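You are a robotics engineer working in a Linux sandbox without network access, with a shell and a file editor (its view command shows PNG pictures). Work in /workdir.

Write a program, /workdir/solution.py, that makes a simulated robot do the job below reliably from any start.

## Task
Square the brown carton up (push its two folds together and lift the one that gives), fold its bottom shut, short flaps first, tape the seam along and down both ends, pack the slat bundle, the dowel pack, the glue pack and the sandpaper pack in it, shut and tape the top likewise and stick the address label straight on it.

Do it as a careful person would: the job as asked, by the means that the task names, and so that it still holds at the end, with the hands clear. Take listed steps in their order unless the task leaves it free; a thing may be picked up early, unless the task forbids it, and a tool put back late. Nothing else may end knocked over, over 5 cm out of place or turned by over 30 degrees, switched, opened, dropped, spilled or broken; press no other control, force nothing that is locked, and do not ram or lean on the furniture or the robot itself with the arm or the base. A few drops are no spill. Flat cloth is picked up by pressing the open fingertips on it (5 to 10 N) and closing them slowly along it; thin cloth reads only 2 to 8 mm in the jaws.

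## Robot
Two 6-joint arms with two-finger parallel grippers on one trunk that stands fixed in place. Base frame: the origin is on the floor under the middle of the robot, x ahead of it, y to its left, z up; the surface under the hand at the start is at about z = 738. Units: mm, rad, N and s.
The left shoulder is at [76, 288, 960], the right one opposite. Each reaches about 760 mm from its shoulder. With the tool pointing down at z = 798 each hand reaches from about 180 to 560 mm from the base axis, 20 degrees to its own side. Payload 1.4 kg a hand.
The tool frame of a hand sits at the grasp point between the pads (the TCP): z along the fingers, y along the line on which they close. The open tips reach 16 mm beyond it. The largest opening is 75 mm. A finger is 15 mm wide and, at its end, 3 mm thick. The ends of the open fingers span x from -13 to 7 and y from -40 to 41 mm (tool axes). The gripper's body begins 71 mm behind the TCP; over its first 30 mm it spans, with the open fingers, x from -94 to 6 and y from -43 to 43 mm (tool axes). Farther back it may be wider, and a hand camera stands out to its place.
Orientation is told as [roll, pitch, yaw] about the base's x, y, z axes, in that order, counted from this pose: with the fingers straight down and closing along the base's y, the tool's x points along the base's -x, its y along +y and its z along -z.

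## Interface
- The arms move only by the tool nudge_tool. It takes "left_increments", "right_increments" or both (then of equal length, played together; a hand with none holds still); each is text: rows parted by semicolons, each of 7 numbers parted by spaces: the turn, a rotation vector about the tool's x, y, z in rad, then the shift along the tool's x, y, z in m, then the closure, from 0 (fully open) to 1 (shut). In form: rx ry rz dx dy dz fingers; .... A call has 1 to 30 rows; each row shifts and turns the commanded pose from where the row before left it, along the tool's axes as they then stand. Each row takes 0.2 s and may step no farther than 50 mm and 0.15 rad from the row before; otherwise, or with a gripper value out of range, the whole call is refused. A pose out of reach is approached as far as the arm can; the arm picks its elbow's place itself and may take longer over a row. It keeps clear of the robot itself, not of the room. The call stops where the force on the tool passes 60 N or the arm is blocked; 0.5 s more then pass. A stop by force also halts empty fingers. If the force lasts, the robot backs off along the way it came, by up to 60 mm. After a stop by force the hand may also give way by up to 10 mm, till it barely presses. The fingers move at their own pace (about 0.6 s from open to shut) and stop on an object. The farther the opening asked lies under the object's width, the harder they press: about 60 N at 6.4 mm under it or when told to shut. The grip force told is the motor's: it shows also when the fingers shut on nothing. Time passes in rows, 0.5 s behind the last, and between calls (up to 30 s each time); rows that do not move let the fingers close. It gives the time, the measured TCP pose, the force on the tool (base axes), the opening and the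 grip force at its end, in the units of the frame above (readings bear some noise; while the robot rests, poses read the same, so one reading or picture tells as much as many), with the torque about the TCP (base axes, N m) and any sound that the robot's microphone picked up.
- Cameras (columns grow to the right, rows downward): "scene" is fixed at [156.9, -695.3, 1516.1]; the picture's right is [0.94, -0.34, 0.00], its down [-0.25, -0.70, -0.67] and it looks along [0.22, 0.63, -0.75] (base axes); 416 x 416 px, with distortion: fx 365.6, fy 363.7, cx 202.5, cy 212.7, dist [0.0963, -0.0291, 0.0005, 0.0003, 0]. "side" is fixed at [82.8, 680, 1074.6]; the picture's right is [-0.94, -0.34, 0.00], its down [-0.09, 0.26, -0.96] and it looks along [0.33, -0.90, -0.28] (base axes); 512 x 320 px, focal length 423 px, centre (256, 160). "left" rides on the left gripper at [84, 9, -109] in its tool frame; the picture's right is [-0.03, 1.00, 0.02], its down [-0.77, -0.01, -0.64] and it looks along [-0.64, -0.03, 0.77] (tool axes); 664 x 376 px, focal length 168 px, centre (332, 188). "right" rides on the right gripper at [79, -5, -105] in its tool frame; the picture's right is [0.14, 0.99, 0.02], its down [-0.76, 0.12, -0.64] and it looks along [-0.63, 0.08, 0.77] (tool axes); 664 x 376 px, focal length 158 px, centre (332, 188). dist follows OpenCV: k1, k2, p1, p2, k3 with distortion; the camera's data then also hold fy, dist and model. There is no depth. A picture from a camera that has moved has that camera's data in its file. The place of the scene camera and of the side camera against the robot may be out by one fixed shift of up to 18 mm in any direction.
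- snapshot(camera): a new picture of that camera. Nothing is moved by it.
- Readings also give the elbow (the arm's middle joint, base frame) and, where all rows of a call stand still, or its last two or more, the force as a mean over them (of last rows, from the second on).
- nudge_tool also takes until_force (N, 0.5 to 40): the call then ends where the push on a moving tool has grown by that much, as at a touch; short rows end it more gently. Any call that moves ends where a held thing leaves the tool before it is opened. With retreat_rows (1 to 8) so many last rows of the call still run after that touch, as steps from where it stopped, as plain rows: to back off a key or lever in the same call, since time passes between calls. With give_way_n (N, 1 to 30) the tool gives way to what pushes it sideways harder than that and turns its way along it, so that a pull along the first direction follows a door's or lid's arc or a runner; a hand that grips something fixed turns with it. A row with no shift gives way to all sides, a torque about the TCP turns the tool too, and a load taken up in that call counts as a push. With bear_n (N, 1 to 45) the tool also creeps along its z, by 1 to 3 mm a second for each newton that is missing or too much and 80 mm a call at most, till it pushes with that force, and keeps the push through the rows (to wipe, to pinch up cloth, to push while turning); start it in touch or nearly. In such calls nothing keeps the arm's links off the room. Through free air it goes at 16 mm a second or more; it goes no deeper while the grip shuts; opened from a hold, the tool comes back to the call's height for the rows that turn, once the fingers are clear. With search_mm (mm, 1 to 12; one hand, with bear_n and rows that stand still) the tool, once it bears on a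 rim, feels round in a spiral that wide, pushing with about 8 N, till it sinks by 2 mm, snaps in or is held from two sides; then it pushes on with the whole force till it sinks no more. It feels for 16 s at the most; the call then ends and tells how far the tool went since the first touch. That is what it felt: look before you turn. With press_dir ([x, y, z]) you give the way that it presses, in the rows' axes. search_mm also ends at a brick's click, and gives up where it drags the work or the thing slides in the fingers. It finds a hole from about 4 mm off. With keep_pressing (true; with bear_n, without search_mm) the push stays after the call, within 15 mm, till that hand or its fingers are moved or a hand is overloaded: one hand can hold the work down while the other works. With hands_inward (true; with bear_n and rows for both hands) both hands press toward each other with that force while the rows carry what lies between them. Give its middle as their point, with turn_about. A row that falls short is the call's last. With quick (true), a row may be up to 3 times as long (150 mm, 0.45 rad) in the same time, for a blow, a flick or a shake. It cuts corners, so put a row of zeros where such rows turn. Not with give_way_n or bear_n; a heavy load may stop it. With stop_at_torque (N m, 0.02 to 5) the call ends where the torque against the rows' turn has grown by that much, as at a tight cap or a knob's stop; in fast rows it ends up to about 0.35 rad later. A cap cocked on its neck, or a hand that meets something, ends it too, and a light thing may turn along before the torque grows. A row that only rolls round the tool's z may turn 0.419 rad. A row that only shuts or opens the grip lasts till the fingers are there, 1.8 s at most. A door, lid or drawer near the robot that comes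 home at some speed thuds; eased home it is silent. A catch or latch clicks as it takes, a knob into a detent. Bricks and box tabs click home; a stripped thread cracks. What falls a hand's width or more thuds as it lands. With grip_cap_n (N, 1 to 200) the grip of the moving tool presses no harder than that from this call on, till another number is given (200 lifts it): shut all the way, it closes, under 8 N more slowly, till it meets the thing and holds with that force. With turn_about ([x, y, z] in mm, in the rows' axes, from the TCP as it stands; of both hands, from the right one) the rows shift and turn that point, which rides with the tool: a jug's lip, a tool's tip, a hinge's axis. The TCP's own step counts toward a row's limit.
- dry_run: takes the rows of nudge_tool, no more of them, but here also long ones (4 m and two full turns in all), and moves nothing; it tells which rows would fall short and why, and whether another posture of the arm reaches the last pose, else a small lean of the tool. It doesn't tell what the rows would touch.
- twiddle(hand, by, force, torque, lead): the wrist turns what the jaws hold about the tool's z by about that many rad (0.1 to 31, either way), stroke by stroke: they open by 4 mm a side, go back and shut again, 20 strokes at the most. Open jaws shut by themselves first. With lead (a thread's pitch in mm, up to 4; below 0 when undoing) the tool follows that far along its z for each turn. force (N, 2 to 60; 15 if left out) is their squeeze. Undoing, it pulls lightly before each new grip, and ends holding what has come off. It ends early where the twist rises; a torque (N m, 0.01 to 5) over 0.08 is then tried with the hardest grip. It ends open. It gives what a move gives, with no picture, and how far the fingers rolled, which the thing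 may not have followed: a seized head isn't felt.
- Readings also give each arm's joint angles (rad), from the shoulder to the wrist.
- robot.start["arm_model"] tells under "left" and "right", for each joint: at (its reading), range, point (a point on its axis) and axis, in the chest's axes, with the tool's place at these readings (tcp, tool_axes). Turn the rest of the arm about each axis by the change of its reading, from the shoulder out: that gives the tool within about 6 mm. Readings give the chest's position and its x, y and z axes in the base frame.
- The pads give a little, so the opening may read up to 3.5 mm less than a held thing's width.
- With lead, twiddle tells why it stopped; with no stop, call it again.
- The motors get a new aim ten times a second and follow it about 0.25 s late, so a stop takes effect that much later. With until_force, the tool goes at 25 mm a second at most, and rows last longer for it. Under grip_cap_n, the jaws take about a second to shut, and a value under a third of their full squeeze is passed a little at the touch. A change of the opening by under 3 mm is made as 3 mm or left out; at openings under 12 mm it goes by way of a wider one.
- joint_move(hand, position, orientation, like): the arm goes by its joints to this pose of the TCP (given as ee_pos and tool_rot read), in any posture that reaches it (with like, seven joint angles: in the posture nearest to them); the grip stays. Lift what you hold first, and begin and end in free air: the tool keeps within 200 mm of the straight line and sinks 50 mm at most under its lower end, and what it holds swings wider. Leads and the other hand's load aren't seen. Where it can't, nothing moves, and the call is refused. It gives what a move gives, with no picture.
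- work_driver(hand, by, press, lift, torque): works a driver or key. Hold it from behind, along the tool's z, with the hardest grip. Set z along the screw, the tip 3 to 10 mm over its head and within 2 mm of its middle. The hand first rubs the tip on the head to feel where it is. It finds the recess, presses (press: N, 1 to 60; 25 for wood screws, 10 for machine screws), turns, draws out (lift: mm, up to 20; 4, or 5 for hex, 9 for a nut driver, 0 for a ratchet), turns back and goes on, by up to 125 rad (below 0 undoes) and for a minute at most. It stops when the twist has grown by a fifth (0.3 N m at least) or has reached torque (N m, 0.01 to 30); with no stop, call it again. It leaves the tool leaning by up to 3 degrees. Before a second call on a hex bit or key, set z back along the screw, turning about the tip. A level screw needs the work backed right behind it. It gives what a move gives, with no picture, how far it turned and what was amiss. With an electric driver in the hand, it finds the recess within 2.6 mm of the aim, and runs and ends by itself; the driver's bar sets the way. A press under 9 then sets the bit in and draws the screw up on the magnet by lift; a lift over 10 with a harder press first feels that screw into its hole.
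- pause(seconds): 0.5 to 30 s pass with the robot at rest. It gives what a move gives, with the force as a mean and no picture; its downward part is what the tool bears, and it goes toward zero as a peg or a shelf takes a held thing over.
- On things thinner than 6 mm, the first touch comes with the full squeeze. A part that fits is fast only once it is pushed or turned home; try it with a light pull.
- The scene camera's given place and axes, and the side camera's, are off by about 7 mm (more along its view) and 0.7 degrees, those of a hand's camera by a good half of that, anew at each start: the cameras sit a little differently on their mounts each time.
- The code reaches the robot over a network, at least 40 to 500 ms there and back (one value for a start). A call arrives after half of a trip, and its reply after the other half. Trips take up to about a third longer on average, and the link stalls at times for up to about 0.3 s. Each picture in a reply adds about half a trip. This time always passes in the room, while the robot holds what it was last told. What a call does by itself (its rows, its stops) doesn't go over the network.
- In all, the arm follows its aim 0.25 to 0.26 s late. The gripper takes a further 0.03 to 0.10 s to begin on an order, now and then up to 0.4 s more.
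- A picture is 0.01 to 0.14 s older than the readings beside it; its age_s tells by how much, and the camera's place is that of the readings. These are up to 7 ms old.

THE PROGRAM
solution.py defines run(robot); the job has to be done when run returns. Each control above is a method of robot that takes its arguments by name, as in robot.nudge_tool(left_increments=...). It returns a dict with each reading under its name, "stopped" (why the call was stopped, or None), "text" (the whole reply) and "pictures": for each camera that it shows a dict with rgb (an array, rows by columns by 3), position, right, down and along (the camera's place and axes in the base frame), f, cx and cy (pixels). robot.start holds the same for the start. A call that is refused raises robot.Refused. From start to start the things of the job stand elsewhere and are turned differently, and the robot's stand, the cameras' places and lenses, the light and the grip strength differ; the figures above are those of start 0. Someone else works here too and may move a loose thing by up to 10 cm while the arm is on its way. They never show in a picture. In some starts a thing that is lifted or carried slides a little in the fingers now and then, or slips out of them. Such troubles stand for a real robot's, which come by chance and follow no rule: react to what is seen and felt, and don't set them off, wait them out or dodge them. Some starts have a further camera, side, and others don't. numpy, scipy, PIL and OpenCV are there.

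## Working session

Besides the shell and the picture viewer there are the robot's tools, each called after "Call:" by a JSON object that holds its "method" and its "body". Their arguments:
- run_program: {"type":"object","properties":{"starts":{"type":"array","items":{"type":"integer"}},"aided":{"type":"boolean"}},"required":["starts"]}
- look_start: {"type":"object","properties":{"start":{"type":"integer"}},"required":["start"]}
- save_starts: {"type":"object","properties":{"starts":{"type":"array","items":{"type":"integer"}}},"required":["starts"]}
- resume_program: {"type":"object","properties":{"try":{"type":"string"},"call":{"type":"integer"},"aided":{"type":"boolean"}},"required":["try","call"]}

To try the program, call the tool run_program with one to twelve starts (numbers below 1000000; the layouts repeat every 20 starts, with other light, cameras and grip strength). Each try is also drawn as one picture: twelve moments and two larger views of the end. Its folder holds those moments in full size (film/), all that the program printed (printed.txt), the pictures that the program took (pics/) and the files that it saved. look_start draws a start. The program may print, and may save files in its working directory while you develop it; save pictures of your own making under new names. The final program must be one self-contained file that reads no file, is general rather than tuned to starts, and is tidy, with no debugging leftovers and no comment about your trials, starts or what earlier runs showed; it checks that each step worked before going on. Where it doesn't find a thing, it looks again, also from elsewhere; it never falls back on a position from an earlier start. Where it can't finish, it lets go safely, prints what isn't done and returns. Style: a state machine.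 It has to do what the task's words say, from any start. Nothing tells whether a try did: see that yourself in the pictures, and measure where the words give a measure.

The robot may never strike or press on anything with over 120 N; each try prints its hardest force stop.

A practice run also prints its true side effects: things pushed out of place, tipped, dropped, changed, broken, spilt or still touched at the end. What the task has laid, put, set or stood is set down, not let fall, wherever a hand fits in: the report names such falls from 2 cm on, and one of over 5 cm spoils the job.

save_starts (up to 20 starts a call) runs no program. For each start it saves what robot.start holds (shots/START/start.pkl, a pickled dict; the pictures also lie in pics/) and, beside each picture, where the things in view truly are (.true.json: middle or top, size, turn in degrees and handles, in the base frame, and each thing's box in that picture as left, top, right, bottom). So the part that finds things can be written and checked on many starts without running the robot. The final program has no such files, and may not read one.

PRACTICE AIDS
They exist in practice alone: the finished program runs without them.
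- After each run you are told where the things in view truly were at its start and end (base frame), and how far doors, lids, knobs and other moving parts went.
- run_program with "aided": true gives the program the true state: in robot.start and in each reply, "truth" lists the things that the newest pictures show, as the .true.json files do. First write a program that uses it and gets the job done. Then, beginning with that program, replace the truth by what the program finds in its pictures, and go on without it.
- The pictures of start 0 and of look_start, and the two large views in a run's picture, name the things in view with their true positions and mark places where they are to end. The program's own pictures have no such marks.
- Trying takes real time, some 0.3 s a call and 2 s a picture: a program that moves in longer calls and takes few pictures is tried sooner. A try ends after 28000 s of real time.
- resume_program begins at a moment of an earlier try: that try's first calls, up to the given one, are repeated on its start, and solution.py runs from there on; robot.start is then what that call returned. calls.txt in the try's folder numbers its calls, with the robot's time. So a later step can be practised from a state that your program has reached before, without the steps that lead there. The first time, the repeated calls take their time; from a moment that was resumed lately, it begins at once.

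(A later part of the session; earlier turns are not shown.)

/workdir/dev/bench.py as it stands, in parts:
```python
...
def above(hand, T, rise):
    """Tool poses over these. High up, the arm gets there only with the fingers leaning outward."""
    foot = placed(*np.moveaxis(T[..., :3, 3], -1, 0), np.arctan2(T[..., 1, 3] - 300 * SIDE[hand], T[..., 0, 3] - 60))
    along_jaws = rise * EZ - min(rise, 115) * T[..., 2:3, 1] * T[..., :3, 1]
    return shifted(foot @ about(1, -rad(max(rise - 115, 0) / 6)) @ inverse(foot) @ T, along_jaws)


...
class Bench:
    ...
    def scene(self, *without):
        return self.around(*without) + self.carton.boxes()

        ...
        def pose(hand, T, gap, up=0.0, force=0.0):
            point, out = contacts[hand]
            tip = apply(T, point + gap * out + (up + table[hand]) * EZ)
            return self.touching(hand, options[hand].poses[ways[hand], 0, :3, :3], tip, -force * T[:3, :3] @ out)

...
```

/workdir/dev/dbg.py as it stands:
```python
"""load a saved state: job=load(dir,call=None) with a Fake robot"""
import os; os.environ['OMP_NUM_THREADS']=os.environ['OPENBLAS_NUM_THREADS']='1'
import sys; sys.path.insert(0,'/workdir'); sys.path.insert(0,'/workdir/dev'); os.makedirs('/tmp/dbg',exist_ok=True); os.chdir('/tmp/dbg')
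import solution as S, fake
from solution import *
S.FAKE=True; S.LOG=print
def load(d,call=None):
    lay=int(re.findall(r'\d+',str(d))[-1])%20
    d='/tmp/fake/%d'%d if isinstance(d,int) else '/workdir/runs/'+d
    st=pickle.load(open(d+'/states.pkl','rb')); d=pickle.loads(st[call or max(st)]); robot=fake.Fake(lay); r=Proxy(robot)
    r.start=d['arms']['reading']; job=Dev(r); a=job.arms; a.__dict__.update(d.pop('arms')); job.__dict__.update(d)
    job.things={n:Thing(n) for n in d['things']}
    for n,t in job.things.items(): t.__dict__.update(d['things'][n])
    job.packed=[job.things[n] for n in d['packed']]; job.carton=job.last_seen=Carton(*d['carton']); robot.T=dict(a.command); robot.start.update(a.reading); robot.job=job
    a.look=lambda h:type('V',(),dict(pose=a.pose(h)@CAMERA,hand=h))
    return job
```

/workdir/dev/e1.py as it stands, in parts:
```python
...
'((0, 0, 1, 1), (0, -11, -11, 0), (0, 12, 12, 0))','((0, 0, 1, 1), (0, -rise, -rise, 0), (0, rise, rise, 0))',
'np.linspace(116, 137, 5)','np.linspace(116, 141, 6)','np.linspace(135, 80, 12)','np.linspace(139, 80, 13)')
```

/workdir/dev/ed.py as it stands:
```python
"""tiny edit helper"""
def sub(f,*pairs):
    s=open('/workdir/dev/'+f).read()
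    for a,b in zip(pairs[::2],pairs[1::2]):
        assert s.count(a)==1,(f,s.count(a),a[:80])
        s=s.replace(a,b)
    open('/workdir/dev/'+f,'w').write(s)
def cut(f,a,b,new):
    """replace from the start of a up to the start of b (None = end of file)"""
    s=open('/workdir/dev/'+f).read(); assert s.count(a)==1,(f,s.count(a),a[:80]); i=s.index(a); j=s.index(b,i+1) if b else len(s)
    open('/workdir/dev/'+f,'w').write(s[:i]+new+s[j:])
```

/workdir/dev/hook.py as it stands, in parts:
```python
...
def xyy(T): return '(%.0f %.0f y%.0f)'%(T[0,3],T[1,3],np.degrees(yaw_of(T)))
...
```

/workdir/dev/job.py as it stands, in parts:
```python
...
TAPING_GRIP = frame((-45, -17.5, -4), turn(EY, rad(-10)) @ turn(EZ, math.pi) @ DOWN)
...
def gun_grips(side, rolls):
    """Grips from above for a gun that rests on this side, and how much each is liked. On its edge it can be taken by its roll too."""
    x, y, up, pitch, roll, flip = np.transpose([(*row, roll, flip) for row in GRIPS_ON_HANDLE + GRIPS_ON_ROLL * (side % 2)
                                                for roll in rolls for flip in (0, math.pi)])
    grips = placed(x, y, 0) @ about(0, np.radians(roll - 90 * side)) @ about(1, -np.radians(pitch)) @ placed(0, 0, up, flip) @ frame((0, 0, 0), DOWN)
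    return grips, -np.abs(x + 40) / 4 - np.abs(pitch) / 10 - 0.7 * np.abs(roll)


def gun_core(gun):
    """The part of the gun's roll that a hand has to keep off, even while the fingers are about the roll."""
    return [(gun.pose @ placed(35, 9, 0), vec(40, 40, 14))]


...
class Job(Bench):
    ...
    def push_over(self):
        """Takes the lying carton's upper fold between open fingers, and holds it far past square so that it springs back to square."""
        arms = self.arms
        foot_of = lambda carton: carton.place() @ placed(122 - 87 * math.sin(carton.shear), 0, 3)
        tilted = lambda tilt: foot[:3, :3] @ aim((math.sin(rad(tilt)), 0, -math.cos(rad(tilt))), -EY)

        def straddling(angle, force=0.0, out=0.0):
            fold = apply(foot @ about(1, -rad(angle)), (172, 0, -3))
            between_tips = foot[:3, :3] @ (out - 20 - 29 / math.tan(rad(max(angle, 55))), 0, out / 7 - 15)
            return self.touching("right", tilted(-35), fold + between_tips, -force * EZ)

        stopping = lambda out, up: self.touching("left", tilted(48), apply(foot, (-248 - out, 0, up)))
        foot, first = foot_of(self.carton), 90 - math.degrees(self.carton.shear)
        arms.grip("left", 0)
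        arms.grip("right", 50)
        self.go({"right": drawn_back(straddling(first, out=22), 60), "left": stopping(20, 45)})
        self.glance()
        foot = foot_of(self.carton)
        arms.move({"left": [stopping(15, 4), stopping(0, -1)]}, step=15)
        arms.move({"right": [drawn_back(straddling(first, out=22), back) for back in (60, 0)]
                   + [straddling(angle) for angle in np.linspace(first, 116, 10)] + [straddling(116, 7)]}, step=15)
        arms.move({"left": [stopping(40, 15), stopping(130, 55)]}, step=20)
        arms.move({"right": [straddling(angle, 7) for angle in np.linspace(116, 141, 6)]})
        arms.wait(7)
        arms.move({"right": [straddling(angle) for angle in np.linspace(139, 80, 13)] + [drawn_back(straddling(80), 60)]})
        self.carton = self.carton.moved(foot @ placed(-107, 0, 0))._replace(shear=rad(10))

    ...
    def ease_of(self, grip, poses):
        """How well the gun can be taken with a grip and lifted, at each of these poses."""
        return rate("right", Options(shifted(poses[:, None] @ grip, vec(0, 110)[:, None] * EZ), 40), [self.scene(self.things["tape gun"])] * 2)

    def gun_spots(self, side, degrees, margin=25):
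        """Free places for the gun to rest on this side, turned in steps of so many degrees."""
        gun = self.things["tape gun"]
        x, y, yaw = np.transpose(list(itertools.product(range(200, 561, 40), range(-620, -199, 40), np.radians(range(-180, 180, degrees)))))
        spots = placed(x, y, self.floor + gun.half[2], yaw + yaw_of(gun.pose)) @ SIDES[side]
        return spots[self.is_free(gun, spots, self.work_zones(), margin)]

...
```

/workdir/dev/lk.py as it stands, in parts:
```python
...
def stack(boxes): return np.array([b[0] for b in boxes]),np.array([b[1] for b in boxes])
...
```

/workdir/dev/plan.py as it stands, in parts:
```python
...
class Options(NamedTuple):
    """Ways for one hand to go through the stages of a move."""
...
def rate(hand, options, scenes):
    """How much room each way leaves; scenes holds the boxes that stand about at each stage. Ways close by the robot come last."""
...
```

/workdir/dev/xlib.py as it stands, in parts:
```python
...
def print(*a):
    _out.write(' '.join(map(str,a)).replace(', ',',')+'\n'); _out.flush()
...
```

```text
tape: the move ended early: stopped in row 11 (right hand): the held thing left the tool; the commanded pose is now the measured one
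ready gun: the tape gun isn't found
ready gun: the tape gun isn't found
ready gun: the tape gun isn't found
ready gun: the tape gun isn't found
ready gun: the tape gun isn't found
ready gun: the tape gun isn't found
Not done: shutting and taping its top, sticking the label on

start 197: the program ran to its end; ended at 1862 s after 928 calls; force stops 0; side effects: none; picture: runs/091_start197/film.png
truly, at the start (base frame, mm): brown carton middle [328.0, -128.0, 739.0], turned -101.0 degrees; slat bundle middle [381.0, 73.0, 749.0], turned -28.0 degrees; brown carton inside top [284.0, -119.0, 825.0], turned -101.0 degrees; dowel pack middle [304.0, 264.0, 753.0], turned 119.0 degrees; glue pack middle [447.0, 250.0, 754.0], turned 8.0 degrees; sandpaper pack middle [579.0, -128.0, 749.0], turned 39.0 degrees; address label middle [467.0, -507.0, 812.0], turned -101.0 degrees; brown carton left wall middle [334.0, -93.0, 746.0], turned to 2.0 degrees (shut 90.0, open 0.0); brown carton front bottom flap middle [236.0, -109.0, 739.0], turned to 0.0 degrees (shut 90.0, open 0.0); brown carton left bottom flap middle [246.0, -76.0, 746.0], turned to 0.0 degrees (shut 90.0, open 0.0); brown carton back wall middle [295.0, -294.0, 749.0], turned to 178.0 degrees (shut 90.0, open 0.0); brown carton front top flap middle [420.0, -146.0, 739.0], turned to 0.0 degrees (shut 90.0, open 0.0); brown carton left top flap middle [423.0, -111.0, 746.0], turned to 0.0 degrees (shut 90.0, open 0.0); brown carton back bottom flap middle [203.0, -276.0, 749.0], turned to 0.0 degrees (shut 90.0, open 0.0); brown carton back top flap middle [387.0, -312.0, 749.0], turned to 0.0 degrees (shut 90.0, open 0.0); red tape gun middle [268.0, -546.0, 766.0], turned -18.0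 degrees
truly, at the end (base frame, mm): brown carton middle [466.0, -22.0, 789.0], turned -99.0 degrees; slat bundle middle [411.0, -10.0, 756.0], turned 82.0 degrees; brown carton inside top [380.0, -8.0, 745.0], turned -99.0 degrees; dowel pack middle [359.0, 68.0, 760.0], turned 82.0 degrees; glue pack middle [412.0, 8.0, 785.0], turned -100.0 degrees; sandpaper pack middle [343.0, -25.0, 755.0], turned -99.0 degrees; address label middle [342.0, 3.0, 842.0], turned -9.0 degrees; label feeder middle [492.0, -512.0, 774.0], turned -101.0 degrees; red tape gun middle [257.0, -547.0, 766.0], turned -13.0 degrees; brown carton right wall middle [360.0, -129.0, 789.0], turned to 89.8 degrees (shut 90.0, open 0.0); brown carton right top flap middle [367.0, -86.0, 836.0], turned to 89.9 degrees (shut 90.0, open 0.0); brown carton left wall middle [399.0, 112.0, 789.0], turned to 89.8 degrees (shut 90.0, open 0.0); brown carton left top flap middle [392.0, 69.0, 836.0], turned to 89.9 degrees (shut 90.0, open 0.0)
truly, parts that move: brown carton left wall turns from 90 (shut) to 0 (open) degrees: 2 at the start, 2 to 135 on the way, 89.8 at the end; brown carton front bottom flap turns from 90 (shut) to 0 (open) degrees: 0 at the start, 0 to 90.3 on the way, 90 at the end; brown carton left bottom flap turns from 90 (shut) to 0 (open) degrees: 0 at the start, 0 to 144.5 on the way, 89.7 at the end; brown carton back wall turns from 90 (shut) to 0 (open) degrees: 178 at the start, 45 to 178 on the way, 90.2 at the end; brown carton front top flap turns from 90 (shut) to 0 (open) degrees: 0 at the start, -0.4 to 90.3 on the way, 90.2 at the end; brown carton left top flap turns from 90 (shut) to 0 (open) degrees: 0 at the start, 0 to 105.8 on the way, 89.9 at the end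; brown carton back bottom flap turns from 90 (shut) to 0 (open) degrees: 0 at the start, -22.4 to 90.3 on the way, 90 at the end; brown carton back top flap turns from 90 (shut) to 0 (open) degrees: 0 at the start, -19.5 to 90.3 on the way, 90.2 at the end

start 198: the program ran to its end; ended at 1778 s after 882 calls; force stops 0; side effects: none; picture: runs/091_start198/film.png
truly, at the start (base frame, mm): brown carton middle [313.0, -82.0, 738.0], turned -69.0 degrees; slat bundle middle [371.0, 151.0, 747.0], turned -11.0 degrees; brown carton inside top [271.0, -98.0, 824.0], turned -69.0 degrees; dowel pack middle [588.0, 211.0, 752.0], turned 19.0 degrees; glue pack middle [579.0, -119.0, 753.0], turned 175.0 degrees; sandpaper pack middle [370.0, 251.0, 748.0], turned -121.0 degrees; address label middle [584.0, -389.0, 811.0], turned -97.0 degrees; brown carton back wall middle [375.0, -240.0, 747.0], turned to 178.0 degrees (shut 90.0, open 0.0); brown carton back bottom flap middle [288.0, -274.0, 747.0], turned to 0.0 degrees (shut 90.0, open 0.0); brown carton back top flap middle [462.0, -206.0, 747.0], turned to 0.0 degrees (shut 90.0, open 0.0); brown carton right top flap middle [471.0, -240.0, 741.0], turned to -0.0 degrees (shut 90.0, open 0.0); brown carton front bottom flap middle [226.0, -116.0, 738.0], turned to 0.0 degrees (shut 90.0, open 0.0); brown carton left wall middle [300.0, -49.0, 744.0], turned to 2.0 degrees (shut 90.0, open 0.0); brown carton front top flap middle [400.0, -48.0, 738.0], turned to 0.0 degrees (shut 90.0, open 0.0); brown carton left bottom flap middle [216.0, -82.0, 744.0], turned to 0.0 degrees (shut 90.0, open 0.0); brown carton left top flap middle [384.0, -16.0, 744.0], turned to 0.0 degrees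 (shut 90.0, open 0.0)
truly, at the end (base frame, mm): brown carton middle [313.0, -53.0, 788.0], turned 119.0 degrees; slat bundle middle [367.0, -28.0, 755.0], turned -62.0 degrees; brown carton inside top [389.0, -11.0, 744.0], turned 119.0 degrees; dowel pack middle [433.0, -2.0, 783.0], turned -63.0 degrees; glue pack middle [365.0, -24.0, 784.0], turned -60.0 degrees; sandpaper pack middle [434.0, -13.0, 755.0], turned 115.0 degrees; address label middle [584.0, -389.0, 811.0], turned -98.0 degrees; red tape gun middle [494.0, -376.0, 765.0], turned 93.0 degrees; label feeder middle [610.0, -393.0, 773.0], turned -98.0 degrees; brown carton left top flap middle [427.0, -79.0, 837.0], turned to 87.4 degrees (shut 90.0, open 0.0); brown carton left wall middle [448.0, -117.0, 788.0], turned to 89.9 degrees (shut 90.0, open 0.0); brown carton right wall middle [330.0, 96.0, 788.0], turned to 89.9 degrees (shut 90.0, open 0.0); brown carton right top flap middle [351.0, 58.0, 837.0], turned to 87.4 degrees (shut 90.0, open 0.0); brown carton front top flap middle [342.0, -36.0, 866.0], turned to 51.2 degrees (shut 90.0, open 0.0)
truly, parts that move: brown carton back wall turns from 90 (shut) to 0 (open) degrees: 178 at the start, 45 to 178 on the way, 90.1 at the end; brown carton back bottom flap turns from 90 (shut) to 0 (open) degrees: 0 at the start, -17.9 to 90.3 on the way, 90 at the end; brown carton back top flap turns from 90 (shut) to 0 (open) degrees: 0 at the start, -20.4 to 90.3 on the way, 51.5 at the end; brown carton right top flap turns from 90 (shut) to 0 (open) degrees: -0 at the start, -0 to 111.7 on the way, 87.4 at the end; brown carton front bottom flap turns from 90 (shut) to 0 (open) degrees: 0 at the start, -0.6 to 90.3 on the way, 90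 at the end; brown carton left wall turns from 90 (shut) to 0 (open) degrees: 2 at the start, 2 to 135 on the way, 89.9 at the end; brown carton front top flap turns from 90 (shut) to 0 (open) degrees: 0 at the start, -0.1 to 90.3 on the way, 51.2 at the end; brown carton left bottom flap turns from 90 (shut) to 0 (open) degrees: 0 at the start, -1.6 to 144.4 on the way, 89.7 at the end
clear space: the glue pack has moved
tape: the move ended early: stopped in row 25 (right hand): the held thing left the tool; the commanded pose is now the measured one
ready gun: there is no room to move the tape gun
ready gun: there is no room to move the tape gun
ready gun: there is no room to move the tape gun
ready gun: there is no room to move the tape gun
ready gun: there is no room to move the tape gun
ready gun: there is no room to move the tape gun
Not done: shutting and taping its top, sticking the label on

start 199: the program ran to its end; ended at 2140 s after 958 calls; force stops 0; side effects: none; picture: runs/091_start199/film.png
truly, at the start (base frame, mm): brown carton middle [434.0, 152.0, 744.0], turned -98.0 degrees; slat bundle middle [285.0, 339.0, 754.0], turned -148.0 degrees; brown carton inside top [390.0, 158.0, 830.0], turned -98.0 degrees; dowel pack middle [636.0, 142.0, 757.0], turned 73.0 degrees; glue pack middle [547.0, 465.0, 758.0], turned -42.0 degrees; sandpaper pack middle [363.0, 555.0, 754.0], turned 48.0 degrees; address label middle [639.0, -67.0, 817.0], turned -91.0 degrees; brown carton left bottom flap middle [350.0, 199.0, 751.0], turned to 0.0 degrees (shut 90.0, open 0.0); brown carton front bottom flap middle [341.0, 165.0, 744.0], turned to 0.0 degrees (shut 90.0, open 0.0); brown carton left wall middle [439.0,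 187.0, 751.0], turned to 2.0 degrees (shut 90.0, open 0.0); red tape gun middle [572.0, -297.0, 771.0], turned 37.0 degrees; brown carton left top flap middle [528.0, 174.0, 751.0], turned to 0.0 degrees (shut 90.0, open 0.0); brown carton front top flap middle [527.0, 139.0, 744.0], turned to 0.0 degrees (shut 90.0, open 0.0); brown carton right bottom flap middle [317.0, -39.0, 747.0], turned to -0.0 degrees (shut 90.0, open 0.0); brown carton right wall middle [406.0, -51.0, 747.0], turned to 2.0 degrees (shut 90.0, open 0.0); brown carton back bottom flap middle [318.0, -3.0, 754.0], turned to 0.0 degrees (shut 90.0, open 0.0)
truly, at the end (base frame, mm): brown carton middle [457.0, -59.0, 794.0], turned -119.0 degrees; slat bundle middle [406.0, -38.0, 761.0], turned -120.0 degrees; brown carton inside top [381.0, -18.0, 750.0], turned -119.0 degrees; dowel pack middle [359.0, 12.0, 787.0], turned 61.0 degrees; glue pack middle [414.0, -16.0, 789.0], turned 60.0 degrees; sandpaper pack middle [360.0, 16.0, 760.0], turned 60.0 degrees; address label middle [411.0, -39.0, 847.0], turned -28.0 degrees; red tape gun middle [576.0, -299.0, 771.0], turned 44.0 degrees; brown carton right wall middle [322.0, -124.0, 794.0], turned to 89.9 degrees (shut 90.0, open 0.0); brown carton right top flap middle [343.0, -87.0, 841.0], turned to 89.8 degrees (shut 90.0, open 0.0); brown carton left wall middle [439.0, 89.0, 794.0], turned to 89.9 degrees (shut 90.0, open 0.0); brown carton left top flap middle [418.0, 52.0, 841.0], turned to 89.8 degrees (shut 90.0, open 0.0); brown carton front top flap middle [419.0, -38.0, 845.0], turned to 90.1 degrees (shut 90.0, open 0.0)
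truly, parts that move: brown carton left bottom flap turns from 90 (shut) to 0 (open) degrees: 0 at the start, -0.6 to 162.9 on the way, 89.7 at the end; brown carton front bottom flap turns from 90 (shut) to 0 (open) degrees: 0 at the start, 0 to 90.4 on the way, 90 at the end; brown carton left wall turns from 90 (shut) to 0 (open) degrees: 2 at the start, 2 to 135 on the way, 89.9 at the end; brown carton left top flap turns from 90 (shut) to 0 (open) degrees: 0 at the start, 0 to 109.2 on the way, 89.8 at the end; brown carton front top flap turns from 90 (shut) to 0 (open) degrees: 0 at the start, -1.5 to 90.3 on the way, 90.1 at the end; brown carton right bottom flap turns from 90 (shut) to 0 (open) degrees: -0 at the start, -0.6 to 152.1 on the way, 89.7 at the end; brown carton right wall turns from 90 (shut) to 0 (open) degrees: 2 at the start, 2 to 135 on the way, 89.9 at the end; brown carton back bottom flap turns from 90 (shut) to 0 (open) degrees: 0 at the start, -21.9 to 90.3 on the way, 90 at the end
```

```bash
cd /workdir/dev
python3 - <<'E'
from ed import *
sub('job.py','np.linspace(116, 141, 6)','np.linspace(116, 137, 5)','np.linspace(139, 80, 13)','np.linspace(135, 80, 12)')
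E
for d in /workdir/runs/091_start*; do echo -n "$(basename $d | cut -c10-): "; awk '/^== /{st=$2} /inspect C/ && (st=="stand_up"||st=="square"){match($0,/p[0-9]+ s-?[0-9]+/); printf "%s%s ", (st=="square"?"Q":""), substr($0,RSTART,RLENGTH)} /^== tip_over/{exit}' $d/out.txt | sed 's/p0 s//g; s/p90 s/L/g'; echo -n "| "; done; echo; for s in 194 195 198; do echo "# $s"; grep -n -m1 -B6 -A14 "TROUBLE.*\(ready_gun\|tape \)" /workdir/runs/091_start$s/out.txt | grep -v " roll " | cut -c1-170; done; cat things.py
```

```text
184: QL40 QL-1 6 5 | 187: QL42 QL1 2 2 | 188: QL42 QL-0 6 5 | 189: QL38 QL-1 10 8 6 7 4 | 190: QL43 QL2 12 10 5 | 192: QL41 QL2 11 11 8 8 7 7 7 7 7 7 | 193: QL40 QL0 5 4 | 194: QL39 QL4 11 11 5 1 | 195: QL39 QL-1 11 11 4 | 197: QL37 QL-0 12 2 | 198: QL38 QL-2 3 2 | 199: QL39 QL-1 13 0 | 
# 194
126-== fold_long call 388 t 858 cpu 116
127-== ready_gun call 388 t 858 cpu 116
128-   392 see tape  2 True (34 -531 y-54) d1 err [-2 -1 -1] fit 0.84/0.85
129-   392 plan move the tape gun 9 r az126 tilt15 cam[-6 8 3]
130-   395 see tape  1 False (34 -532 y-54) d2 err [-2 -2 -1] fit 0.36/0.85
131-   399 see tape  2 True (34 -530 y-53) d2 err [-2 -0 -0] fit 0.68/0.85
132:TROUBLE 399 ready_gun the tape gun has moved 9 shift_gun>pick>check_on
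133-== recover call 399 t 890 cpu 118
134-   405 inspect C(368 -12 y-68 p0 s2|94 53 98 55) q0.64
135-== ready_gun call 405 t 901 cpu 119
136-   409 see tape  2 True (33 -530 y-53) d2 err [-3 0 -0] fit 0.91/0.85
137-TROUBLE 409 ready_gun there is no room to move the tape gun 0 shift_gun>plan>plan
138-     peek 410 axis 0 C(368 -13 y-67 p0 s2|94 53 97 53)  [517 130 232] [10 -509 124]
139-== recover call 410 t 912 cpu 120
140-   417 inspect C(367 -12 y-68 p0 s1|94 54 98 54) q0.71
141-== ready_gun call 417 t 929 cpu 121
142-   421 see tape  2 True (34 -530 y-53) d2 err [-2 0 -0] fit 0.81/0.85
143-TROUBLE 421 ready_gun there is no room to move the tape gun -0 shift_gun>plan>plan
144-     peek 422 axis 0 C(368 -13 y-67 p0 s2|94 53 97 53)  [517 129 232] [-88 -543 52]
145-== recover call 422 t 940 cpu 122
146-   428 inspect C(367 -12 y-67 p0 s1|90 54 98 54) q0.68
# 195
400-== ready_gun call 978 t 1913 cpu 187
401-   982 see tape  2 True (298 -522 y32) d6 err [-1 -1 0] fit 0.99/0.88
402-== tape call 982 t 1924 cpu 188
403-   982 plan tape the seam 18 l az-63 tilt36 cam[-4 7 -6] r az27 tilt80 cam[-2 -1 -10]
404-   986 see tape  1 True (297 -525 y32) d3 err [-2 -4 -0] fit 0.97/0.88
405-   >> 993 stopped in row 11 (right hand): the held thing left the tool; the commanded pose is now the measured one
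406:TROUBLE 993 tape the move ended early: stopped in row 11 (right hand): the held thing left the tool; the commanded pose is now the measured one 18 go>travel>move>play
407-== recover call 993 t 1953 cpu 188
408-   1000 inspect C(378 18 y-65 p0 s-1|90 90 90 90) q0.70
409-   1006 see tape  2 False (512 -230 y38) d0 err [-71 112 7] fit 0.10/0.88
410-   1012 see tape  2 False (587 -386 y153) d430 fit 0.39/0.88
411-   1018 see tape  2 False (538 -291 y-95) d418 fit 0.38/0.88
412-   1024 see tape  2 True (553 -367 y125) d390 err [-4 3 -2] fit 0.57/0.88
413-== ready_gun call 1024 t 2024 cpu 216
414-   1030 see tape  2 False (554 -372 y128) d12 err [-3 -2 1] fit 0.47/0.88
415-   1036 see tape  2 False (554 -364 y130) d10 err [-3 6 3] fit 0.30/0.88
416-   1042 see tape  2 False (552 -365 y144) d33 fit 0.45/0.88
417-   1050 see tape  2 False (552 -365 y144) d0 err [-5 5 17] fit 0.09/0.88
418-TROUBLE 1050 ready_gun the tape gun isn't found 18 examine
419-     peek 1051 axis 180 C(378 16 y-64 p0 s-0|90 90 90 90)  [387 115 182] [607 -402 145]
420-== recover call 1051 t 2096 cpu 242
# 198
311-== ready_gun call 767 t 1571 cpu 164
312-   771 see tape  2 True (315 -503 y22) d9 err [-1 -2 -0] fit 0.86/0.88
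313-== tape call 771 t 1581 cpu 164
314-   771 plan tape the seam 18 l az-62 tilt36 cam[-4 7 -6] r az28 tilt80 cam[-2 -1 -10]
315-   775 see tape  1 True (314 -504 y21) d2 err [-2 -3 -1] fit 0.87/0.88
316-   >> 781 stopped in row 25 (right hand): the held thing left the tool; the commanded pose is now the measured one
317:TROUBLE 781 tape the move ended early: stopped in row 25 (right hand): the held thing left the tool; the commanded pose is now the measured one 18 go>travel>move>play
318-== recover call 781 t 1609 cpu 165
319-   788 inspect C(389 -10 y-62 p0 s-1|87 52 86 51) q0.80
320-   794 see tape  2 True (491 -376 y92) d67 err [-3 -0 -1] fit 0.67/0.88
321-== ready_gun call 794 t 1630 cpu 167
322-   800 see tape  2 True (491 -375 y93) d2 err [-3 1 -0] fit 0.79/0.88
323-TROUBLE 800 ready_gun there is no room to move the tape gun -0 shift_gun>plan>plan
324-     peek 801 axis 180 C(389 -11 y-61 p0 s-0|87 52 87 51)  [442 141 186] [470 -305 135]
325-== recover call 801 t 1640 cpu 169
326-   808 inspect C(388 -10 y-62 p0 s-1|86 52 86 51) q0.84
327-== ready_gun call 808 t 1652 cpu 170
328-   814 see tape  2 True (491 -377 y92) d2 err [-3 -1 -1] fit 0.69/0.88
329-TROUBLE 814 ready_gun there is no room to move the tape gun 2 shift_gun>plan>plan
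330-     peek 815 axis 180 C(389 -11 y-61 p0 s-0|87 52 87 51)  [446 142 191] [489 -545 81]
331-== recover call 815 t 1663 cpu 171


# ---------------------------------------------------------------- the table and the things on it
TABLE_HALF = vec(372, 675, 50)
PACKS = ("slat bundle", "sandpaper pack", "glue pack", "dowel pack")
KINDS = {  # half sizes, the share by which they vary, and pairs of tints that may set its top and its rim off from the table
    "tape gun": ((153, 62, 29), 0, [(tint(1, 0.2), tint(1.4, 2.2))]),
    "flat carton": ((205, 135.5, 5.5), 0, [(tint(*hue, 0.3), 4 * tint(*hue)) for hue in ((-0.2, 1), (0.6, 0.8), (1, 0), (0.6, -0.8))]),
    "label": ((57, 38, 38), 0, [(tint(0, 0, 0.6), tint(0.2, 0.4, 1.2))]),
    "leaflet": ((30, 210, 1), 0, [(tint(-1, -1.4, 0.6), tint(-0.7, -0.3, 2))]),
    "dowel pack": ((42, 23.5, 16), 0.04, [(tint(-2, 0), tint(-5, 1))]),
    "sandpaper pack": ((49.5, 25.5, 12), 0.04, [(tint(1.2, 1, 0.2), tint(2, 2, 0.3))]),
    "slat bundle": ((100, 22.5, 11.5), 0.01, [(tint(-0.2, -0.2, 1), tint(0.4, 0))]),
    "glue pack": ((54.5, 20, 17), 0.04, [(tint(-1, -1.4, 0.6), tint(-4, -5)), (tint(-1.4, 0, 0.6), tint(-5, 2))]),
}
GUN_HANDLE = (placed(-91, -17.5, 0), vec(60, 11, 15))
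# How the gun rests on the table after none to three quarter turns about its length.
SIDES = placed(0, 0, vec(0, 17, -2, 20)) @ about(1, -np.radians((0, 6.6, 5, 21.4))) @ about(0, np.radians((0, 90, 180, 270)))
LEAFLET = (placed(65, 0, 131) @ about(1, rad(35.5)), vec(2, 210, 163))
LEAFLET_FOOT = (placed(-17, 0, 0), vec(14, 215, 1))
LABEL = (placed(0, 0, 38), vec(57, 38, 0.2))
FEEDER = (placed(27, 0, 0), vec(59, 60, 37))
LOOKS = {"tape gun": [GUN_HANDLE] + [(placed(35, 9, 0, rad(30 * k)), vec(52.5, 14.2, 24)) for k in range(6)],
         "leaflet": [LEAFLET], "label": [LABEL]}
BULK = {"tape gun": [GUN_HANDLE, (placed(35, 9, 0), vec(50, 50, 29)), (placed(112, -28, 0, rad(-30)), vec(48, 22, 29))],
        "leaflet": [(placed(90, 0, 0), vec(120, 235, 3)), LEAFLET], "label": [(placed(14, 0, 0), vec(74, 64, 41))]}


def side_of(pose):
    return round(2 * math.atan2(pose[2, 1], pose[2, 2]) / math.pi) % 4


def label_plates(rows):
    """The label with its end bent up, for rows of x, y, z, yaw, roll, pitch and bend."""
    x, y, z, yaw, roll, pitch, bend = rows.T
    crease = placed(x, y, z, yaw) @ about(1, pitch) @ about(0, roll) @ placed(-19, 0, 0)
    return (np.stack([crease @ placed(38, 0, 0), crease @ about(1, bend) @ placed(-19, 0, 0)], 1),
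            np.tile(vec((38, 38, 0.2), (19, 38, 0.2)), (len(rows), 1, 1)))


BENT_LABEL = Shape(label_plates, np.zeros(7), KINDS["label"][2][0][1], 10, False)


def find_table(views, height):
    """The table as a box. Its edges are lines at its height on which the views agree."""
    slopes, count = 0.0, 1.0
    for view in views:
        pixels = view.project(MAP + (0, 0, height))
        seen = cv2.erode(np.uint8(view.shows(pixels)), np.ones((7, 7)))[..., None, None]
        slopes, count = slopes + seen * np.stack(np.gradient(cv2.GaussianBlur(view.colours(pixels), (0, 0), 1.5), axis=(0, 1)), -1), count + seen

    def best_place(yaw):
        axes = about(2, yaw)[:2, :2]
        steep = np.linalg.norm(slopes.reshape(-1, 3, 2) @ axes, axis=1)
        votes, places = np.maximum(steep - 2 * steep[:, ::-1], 0) / (steep.sum(1, keepdims=True) + 0.02), MAP[..., :2].reshape(-1, 2) @ axes
        score, middle = 0.0, []
        for axis, middles in enumerate((np.arange(380, 720, 4), np.arange(-300, 200, 4))):
            counts, bins = np.histogram(places[:, axis], 600, (-1200, 1200), weights=votes[:, axis])
            lines = np.convolve(counts, (-1, -1, -1, -1, 0, 1, 2, 2, 2, 1, 0, -1, -1, -1, -1), "same")
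            both = sum(np.interp(middles + s * TABLE_HALF[axis], bins[1:] - 2, lines) for s in (1, -1))
            score, middle = score + both.max(), middle + [middles[both.argmax()]]
        return score, *(axes @ middle), height, yaw

    guesses = [place[1:] for place in sorted(map(best_place, np.radians(range(-45, 46))))[-12:]]
    top = Shape(lambda rows: (placed(*rows.T)[:, None], np.tile(TABLE_HALF * (1, 1, 0.01), (len(rows), 1, 1))), guesses[0], (0, 0, 0), 40, False)
    rows = [top.settle(guess, (15, 15, 0, 0.02), views, (5, 2.5)) for guess in guesses]
    return placed(*rows[top.evidence(rows, views, 6.0)[0].argmax()]) @ placed(0, 0, -TABLE_HALF[2])


class Thing:
    """Something that stands on the table; its pose is that of its middle. The label's is half way up its feeder."""

    def __init__(self, name):
        self.name, self.half, self.tint = name, vec(*KINDS[name][0]), KINDS[name][2][0][1]
        self.pose, self.home, self.clarity = None, None, 0.0

    def boxes(self, pose=None):
        pose = self.pose if pose is None else pose
        return [Solid(pose @ part, half) for part, half in BULK.get(self.name, [(np.eye(4), self.half)])]

    def looks(self, rows, side):
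        """Its boxes for rows of x, y, the table's height, yaw and scale."""
        poses = placed(rows[:, 0], rows[:, 1], rows[:, 2] + rows[:, 4] * self.half[2], rows[:, 3])[:, None]
        parts, halves = map(np.array, zip(*LOOKS.get(self.name, [(np.eye(4), self.half)])))
        return poses @ SIDES[side] @ parts, rows[:, None, 4:] * halves

    def is_in_sight(self, pose, views):
        """Whether the views would show each of its parts at this pose."""
        points = vec(*[apply(pose @ part, np.outer((-0.6, 0, 0.6), half * EX)) for part, half in LOOKS.get(self.name, [(np.eye(4), self.half)])])
        return np.any([view.shows(view.project(points)) for view in views], (0, 2)).all()

    def fit(self, views, height, x, y, yaw, side=0):
        """Fits its shape near a place, and at first sight its size too; gives its pose, half sizes and how well it fits."""
        size, guess = self.half.max(), (x, y, height, yaw, 1)
        shape = Shape(lambda rows: self.looks(rows, side), guess, self.tint, 10 if size < 200 else 16, self.name in PACKS)
        spread = 8 + size / 12, 8 + size / 12, 1.5, 0.03 + 10 / size, 0 if self.clarity else KINDS[self.name][1]
        values = shape.settle(guess, spread, views, (4.5, 3, 2, 1.4, 1))
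        x, y, _, yaw, scale = values
        total, seen = shape.evidence([values], views, 3.0)[:, 0]
        return placed(x, y, height + scale * self.half[2], yaw) @ SIDES[side], scale * self.half, total / (seen + 8) * (abs(scale - 1) < 0.12)

    def search(self, views, table, others, allowed, yaws):
        """Looks for it on a map of the table and fits its shape where it may be."""
        height = table[2, 3] + TABLE_HALF[2]
        colours, seen = colour_map(views, height + self.half[2] * (2 if self.name == "label" else 1.3))
        valid = seen & covered(MAP, [(table, TABLE_HALF)], -4) & ~covered(MAP, others, 8)
        plans, found = [{"tape gun": LOOKS["tape gun"], "leaflet": [LEAFLET_FOOT]}.get(self.name, [(np.eye(4), self.half)])], []
        if self.name == "tape gun" and self.home is not None:
            plans += [[(resting @ GUN_HANDLE[0], GUN_HANDLE[1])] for resting in SIDES[1:]]
        for (top_tint, self.tint), (side, plan) in itertools.product(KINDS[self.name][2], enumerate(plans)):
            for *place, contrast in itertools.islice(spots(plan, colours @ top_tint, valid, allowed, yaws), 5):
                pose, _, fit = self.fit(views, height, *place, side)
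                if not covered(pose[:3, 3], others) and self.is_in_sight(pose, views):
                    found.append((fit * (contrast if len(plans) == 1 else 1), self.tint, pose))
        if not found:
            return None, self.half, 0.0
        NOTE.append(found)
        _, self.tint, pose = max(found, key=lambda f: f[0])
        return self.fit(views, height, *pose[:2, 3], yaw_of(pose), side_of(pose))
```

```bash
cd /workdir/dev; python3 - <<'E'
import cv2,numpy as np
ims=[cv2.imread(f'/workdir/runs/091_start{s}/film.png')[600:1000] for s in (194,195,198)]
cv2.imwrite('/workdir/pics/z.png',np.vstack(ims))
E
grep -h "left the tool" /workdir/runs/0[6789]*/out.txt | grep TROUBLE | awk '{print $3, $NF}' | sort | uniq -c | sort -rn | head -20; grep -c "== tape call" /workdir/runs/0[789]*/out.txt | awk -F: '{s+=$2} END{print "tape states",s}'
```

```text
      9 tape go>travel>move>play>play
      6 tape pick>move>play>play
      5 pack go>travel>move>play>play
      5 clear_space <genexpr>>shift_pack>carry_aside>pick>move>play>play
      5 clear_space <genexpr>>shift_pack>carry_aside>go>travel>move>play>play
      4 pack pick>move>play>play
      3 clear_space shift_pack>pick>move>play>play
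      1 x_upset right_gun>move>play>play
      1 x_upset pick>move>play>play
      1 tape grip>play>play
      1 recover inspect>views_of>take_view>travel>move>play>play
      1 pack shift_pack>carry_aside>go>travel>move>play>play
      1 clear_space shift_pack>go>travel>move>play>play
tape states 298
```

View /workdir/pics/z.png

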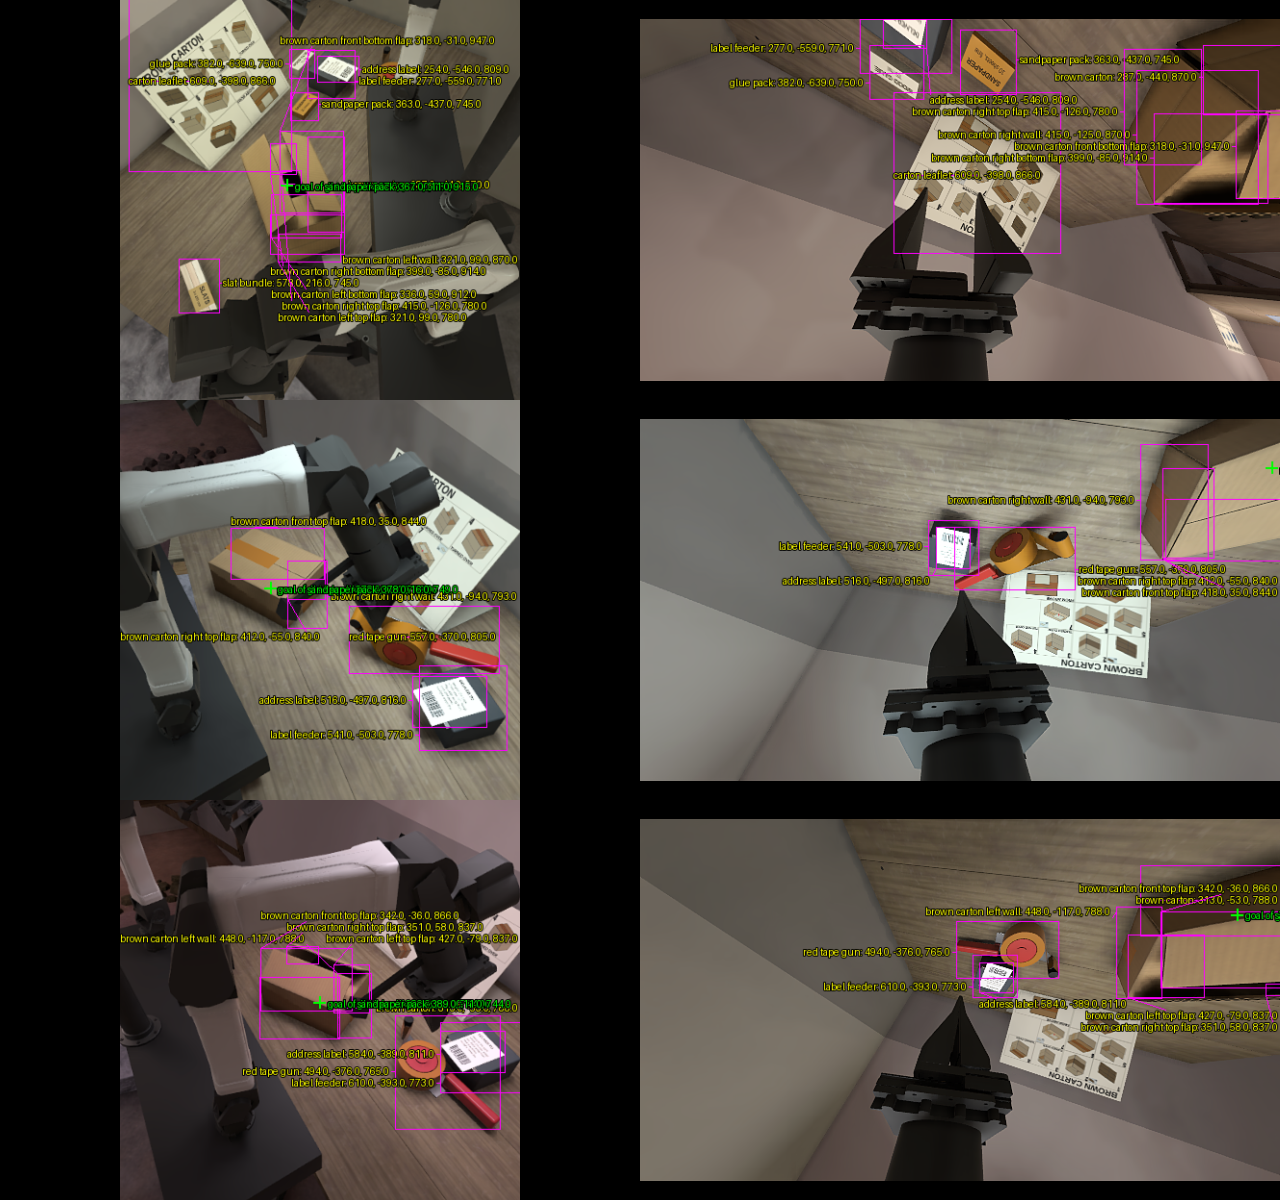

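```bash
cd /workdir/dev; sed -n 1,110p sight.py | grep -n "class Shape" ; grep -n "class Shape" -A75 find.py sight.py | cut -d- -f3- | head -100; cat > t1.py <<'E'
from dbg import *
for r,c in (('091_start194',388),('091_start194',428),('091_start198',808)):
    job=load(r,c); gun=job.things['tape gun']; print(r,xyy(gun.pose),xyy(job.table))
    grips,liking=gun_grips(0,(0,-18,18)); sc=job.scene(gun)+gun_core(gun); first=gun.pose@grips
    s=rate('right',Options(np.stack([above('right',first,55),first],1),40),[sc]*2); print(np.round(s).astype(int).reshape(7,6).tolist())
    spots=job.gun_spots(0,10); e=job.ease_of(TAPING_GRIP,spots); print(len(spots),(e>=24).sum(),(e>=12).sum(),[xyy(t) for t in spots[e>=24]][:6])
E
python3 t1.py
```

```text
find.py:42:class Shape:
    """Boxes whose poses and half sizes follow from rows of values. Its tint sets it off from what lies behind it."""

    def __init__(self, boxes, example, tint, spacing, inner_edges):
        self.boxes, self.tint, self.spacing, self.inner_edges = boxes, np.float32(tint), spacing, inner_edges
        self.box, self.axis, self.place = edge_points(boxes(np.array([example]))[1][0], spacing)

    def build(self, rows):
        """For each row, the boxes' poses and half sizes and the middles of the pieces of their edges."""
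        poses, halves = self.boxes(np.array(rows))
        own = poses[:, self.box]
        return poses, halves, np.einsum("npab,npb->npa", own[..., :3, :3], self.place * halves[:, self.box]) + own[..., :3, 3]

    def trace(self, view, poses, halves, points, pace):
        eye = view.pose[:3, 3]
        hit = lambda places: first_hit(eye, places - eye, poses, halves)
        ways = poses[self.box, :3, self.axis]
        distance = np.linalg.norm(points - eye, axis=1, keepdims=True)
        across = np.cross((points - eye) / distance, ways)
        weight = np.linalg.norm(across, axis=1, keepdims=True)
        across /= weight
        pieces = np.flatnonzero(view.shows(view.project(points)))
        pieces = pieces[hit(points[pieces]) > 0.998]
        rim = sum(s * np.isfinite(hit(points[pieces] + 4 * s * across[pieces])) for s in (1, -1))
        if not self.inner_edges:
            outer = (rim != 0) & np.isinf(hit(points[pieces] - rim[:, None] * across[pieces]))
            pieces, rim = pieces[outer], rim[outer]
        if not len(pieces):
            return Trace(pieces)
        points, ways, distance, across, weight = (a[pieces] for a in (points, ways, distance, across, weight))
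        middle, sights, rim = view.project(points)[:, None], (points - eye) / distance, rim[:, None]
        along, aside = (view.project(points + way)[:, None] - middle for way in (ways, across))
        pixels = middle + np.float32(pace * np.arange(-18, 19))[:, None] * aside
        colours = sum(view.colours(pixels + k * self.spacing / 4.6 * along) for k in range(-2, 3)) / 5
        grey, tint = colours.mean(-1), colours @ self.tint
        edge = (np.tanh(4 * np.abs(grey[:, 3:-1] - grey[:, 1:-3]))
                + np.tanh(rim * (tint[:, 4:] + tint[:, 3:-1] - tint[:, 1:-3] - tint[:, :-4]))).clip(0) ** 2
        missing = np.where(rim, 0.2, 0.6)
        # Pieces that lie over one another in the picture share their weight.
        overlap = ((1 - np.abs(across @ sights.T) * distance / 9).clip(0) * (across @ across.T) ** 8
                   * (1 - cdist(sights, sights) * distance / (self.spacing * weight + 1)).clip(0))
        return Trace(pieces, across, weight[:, 0] / overlap.sum(1), missing + (1 - missing) * edge / (edge.mean(1, keepdims=True) + 0.01))

    def evidence(self, rows, views, slack=2.5):
        """How strongly the views speak for each row, with edges that may be off by slack mm, and how many pieces they show."""
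        pace, totals = slack / 2, []
        for parts in zip(*self.build(rows)):
            traces = [self.trace(view, *parts, pace) for view in views]
            totals.append(np.sum([(t.weight @ np.log(t.odds @ bell(0, 2)[0]), t.weight.sum()) for t in traces], 0))
        return np.transpose(totals)

    def settle(self, values, spread, views, paces=(3, 1.7, 1)):
        """Draws the edges onto those in the views, and gives the values that do so."""
        count = len(values)
        values, spread, x = np.array(values), np.array(spread), np.zeros(count + 3 * len(views))
        for pace in paces:
            poses, halves, points = self.build(values + spread * (x[:count] + 0.01 * np.eye(count + 1, count, -1)))
            traces = [self.trace(view, poses[0], halves[0], points[0], pace) for view in views]
            slopes = np.vstack([np.c_[np.einsum("kpa,pa->pk", points[1:, t.pieces] - points[0, t.pieces], t.across) / 0.01,
                                      np.kron(own, VIEW_PLAY * t.across)] for t, own in zip(traces, np.eye(len(views)))]) / pace
            odds, weight, first = np.vstack([t.odds for t in traces]), 0.4 * np.hstack([t.weight for t in traces]), x.copy()
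            for width in np.geomspace(3.5, 1.6, 10):
                shifts = slopes @ (x - first)
                shares, misses = (odds - 0.1) * bell(shifts, width), (OFFSETS - shifts[:, None]) / width
                total = shares.sum(1) + 0.1
                pull = (shares * misses).sum(1) / total
                firmness = np.clip(1 + pull ** 2 - ((shares * misses ** 2).sum(1) + 0.1) / total, 0.25, 1)
                x += np.linalg.solve(slopes.T * (weight * firmness) @ slopes / width ** 2 + np.eye(len(x)), slopes.T @ (weight * pull) / width - x)
        return values + spread * x[:count]


MAP_STEP = 4.0
MAP = np.stack(np.meshgrid(np.arange(-160, 1040, MAP_STEP), np.arange(-880, 800, MAP_STEP), [0.0], indexing="ij"), -1)[:, :, 0]


def colour_map(views, height):
091_start194 (35 -530 y-54) (363 -315 y-31)
[[-3, -42, -7, -79, -41, -18], [-4, -20, -20, -52, 1, -1], [8, -8, 8, -22, 8, -2], [6, -8, 3, -1, 7, -6], [-3, -1, -9, -6, 8, 0], [-1, -1, -8, -5, 6, -3], [-8, -14, -3, -21, -1, -11]]
10 3 6 ['(320 -300 y146)', '(320 -300 y56)', '(360 -300 y176)']
091_start194 (34 -530 y-53) (363 -315 y-31)
[[-3, -40, -7, -78, -41, -17], [-4, -18, -20, -50, 1, 0], [8, -8, 8, -20, 8, -2], [6, -8, 3, -1, 8, -6], [-2, -1, -9, -6, 8, 0], [-1, -1, -8, -5, 6, -2], [-7, -14, -2, -21, -1, -11]]
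10 2 5 ['(320 -300 y147)', '(360 -300 y177)']
091_start198 (491 -375 y93) (531 -136 y-1)
[[-29, -44, -18, -45, -52, -18], [-52, -7, -37, -2, -19, -19], [-44, -11, -30, -6, -18, -50], [-20, -18, -16, -13, -29, -70], [-18, -21, -14, -17, -58, -97], [-14, -23, -9, -16, -90, -123], [-35, -61, -28, -3, -116, -144]]
1081 368 470 ['(200 -620 y-7)', '(200 -620 y3)', '(200 -580 y-7)', '(200 -580 y3)', '(200 -540 y-7)', '(200 -540 y3)']
```

```bash
cd /workdir/dev; cat lk.py g4.py; grep -n "def see_thing" -A14 hook.py | cut -c1-220
```

```text
"""looks loader: L=looks('051_start0'); views(l); crop(); sheet()"""
from dbg import *
import glob
def looks(run): return pickle.load(open('/workdir/runs/%s/looks.pkl'%run,'rb'))
def views(l):
    out=[]
    for d in l['views']:
        v=View.__new__(View); v.__dict__.update(d); v.image=np.log(np.float32(cv2.imdecode(d['image'],1))+8); v.free=np.unpackbits(d['free']).reshape(v.image.shape[:2]); out.append(v)
    return out
def stack(boxes): return np.array([b[0] for b in boxes]),np.array([b[1] for b in boxes])
def crop(v,c,r,sets=(),n=330,text=''):
    c=np.asarray(c,float); eye=v.pose[:3,3]; R=aim(c-eye,EZ); g=np.linspace(-r,r,n); X,Y=np.meshgrid(g,g); px=v.project(c+X[...,None]*R[:,1]-Y[...,None]*R[:,0])
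    im=np.ascontiguousarray(np.uint8(255*(np.clip(np.exp(v.colours(px))-8,0,255)/255*(.5+.5*v.shows(px))[...,None])**.8))
    for boxes,col in sets:
        poses,halves=stack(boxes)
        b,_,u=edge_points(halves,r/20); P=np.einsum('nab,nb->na',poses[b,:3,:3],halves[b]*u)+poses[b,:3,3]; P=P[first_hit(eye,P-eye,poses,halves)>.998]
        d=(P-eye)@R; d=d[d[:,2]>1]; d=d[:,:2]/d[:,2:]*np.linalg.norm(c-eye)/r*(n-1)/2
        for a,bb in d[np.abs(d).max(1)<n/2-1]: im[int(n/2-a),int(n/2+bb)]=col
    cv2.putText(im,text,(3,14),0,.45,(255,255,0),1); return im
def raw(v,w=500): return cv2.resize(np.uint8((np.exp(v.image)-7.9)*(.6+.4*v.free[...,None])),(w,w*376//664),interpolation=cv2.INTER_AREA)
def sheet(ims,cols=4):
    ims=list(ims); ims+=[0*ims[0]]*(-len(ims)%cols); cv2.imwrite('/workdir/pics/z.png',np.vstack([np.hstack(ims[i:i+cols]) for i in range(0,len(ims),cols)])[...,::-1])
"""fake test of righting the gun: g4.py RUN:CALL n"""
from dbg import *
from multiprocessing import Pool
def one(a):
    r,k=a; r,c=r.split(':'); job=load(r,int(c)); gun=job.things['tape gun']; gun.home=gun.pose; rng=np.random.default_rng(k); out=[]; S.LOG=lambda *a:out.append(' '.join(map(str,a))); S.print=lambda *a:None
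    lean=S.leaning; S.leaning=lambda h,T,*a,**k:T
    side=(2,2,3,1)[k%4]
    while True:
        p=placed(rng.uniform(250,520),rng.uniform(-560,-200),gun.pose[2,3],rng.uniform(-3.1,3.1))@SIDES[side]
        if job.is_free(gun,p,margin=3): break
    gun.pose=p; state=job.ready_gun; job.visits.clear(); job.setbacks.clear(); t=time.process_time(); seq=[]
    try:
        while state==job.ready_gun and len(seq)<6: state=job.advance(state); seq.append('%d%s'%(side_of(gun.pose),xyy(gun.pose)))
    except Exception: out.append('CRASH '+traceback.format_exc()[-400:])
    print(k,side,xyy(p),'>',*seq[:-1],state.__name__,'%.0fs'%(time.process_time()-t),[re.sub(r'.*gun( over)? (\d+).*',r'\2',o) for o in out if 'plan' in o],*[o[:400] for o in out if 'TROUBLE' in o or 'CRASH' in o],'lim%d'%sum('!!' in o for o in out),flush=True)
if __name__=='__main__': Pool(2,maxtasksperchild=1).map(one,[(sys.argv[1],k) for k in eval(sys.argv[2])],1)
67:    def see_thing(s,thing,views,reach):
68-        if FAKE: return True
69-        b=thing.pose; ok=Job.see_thing(s,thing,views,reach); t=s.arms.robot.fresh.get({'tape gun':'red tape gun','label':'address label'}.get(thing.name,thing.name))
70-        if SAVE: Dev.looks.append(dict(call=s.arms.robot.n,who='thing',name=thing.name,prior=b,half=thing.half,truth=t,views=[dict(v.__dict__,image=cv2.imencode('.png',np.uint8(np.exp(v.image)-7.5))[1],free=np.packbit
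71-        LOG('  ',s.arms.robot.n,'see',thing.name[:5],len(views),ok,xyy(thing.pose),'d%.0f'%apart(b,thing.pose),*(['err',np.r_[thing.pose[:2,3]-t['centre'][:2],np.degrees(wrap(yaw_of(thing.pose)-rad(t['yaw']),SQUARE))]
72-    def part_with(s,*a): return None if FAKE else Job.part_with(s,*a)
73-    def see_label(s,views,near): return near if FAKE else Job.see_label(s,views,near)
74-    def plan(s,options,scenes,purpose):
75-        t=time.process_time(); ways=Job.plan(s,options,scenes,purpose)
76-        LOG('  ',s.arms.robot.n,'plan',purpose,'%.0f'%LAST[0],*['%s %s'%(h[0],dsc(options[h].poses[w,1])) for h,w in ways.items()]); return ways
77-    def choose_places(s):
78-        f=FAKE and '/tmp/fake/%d/places.pkl'%s.arms.robot.r.layout
79-        if f and os.path.exists(f): s.places=pickle.load(open(f,'rb')); return s.clear_space
80-        r=Job.choose_places(s)
81-        if f: pickle.dump(s.places,open(f,'wb'))
```

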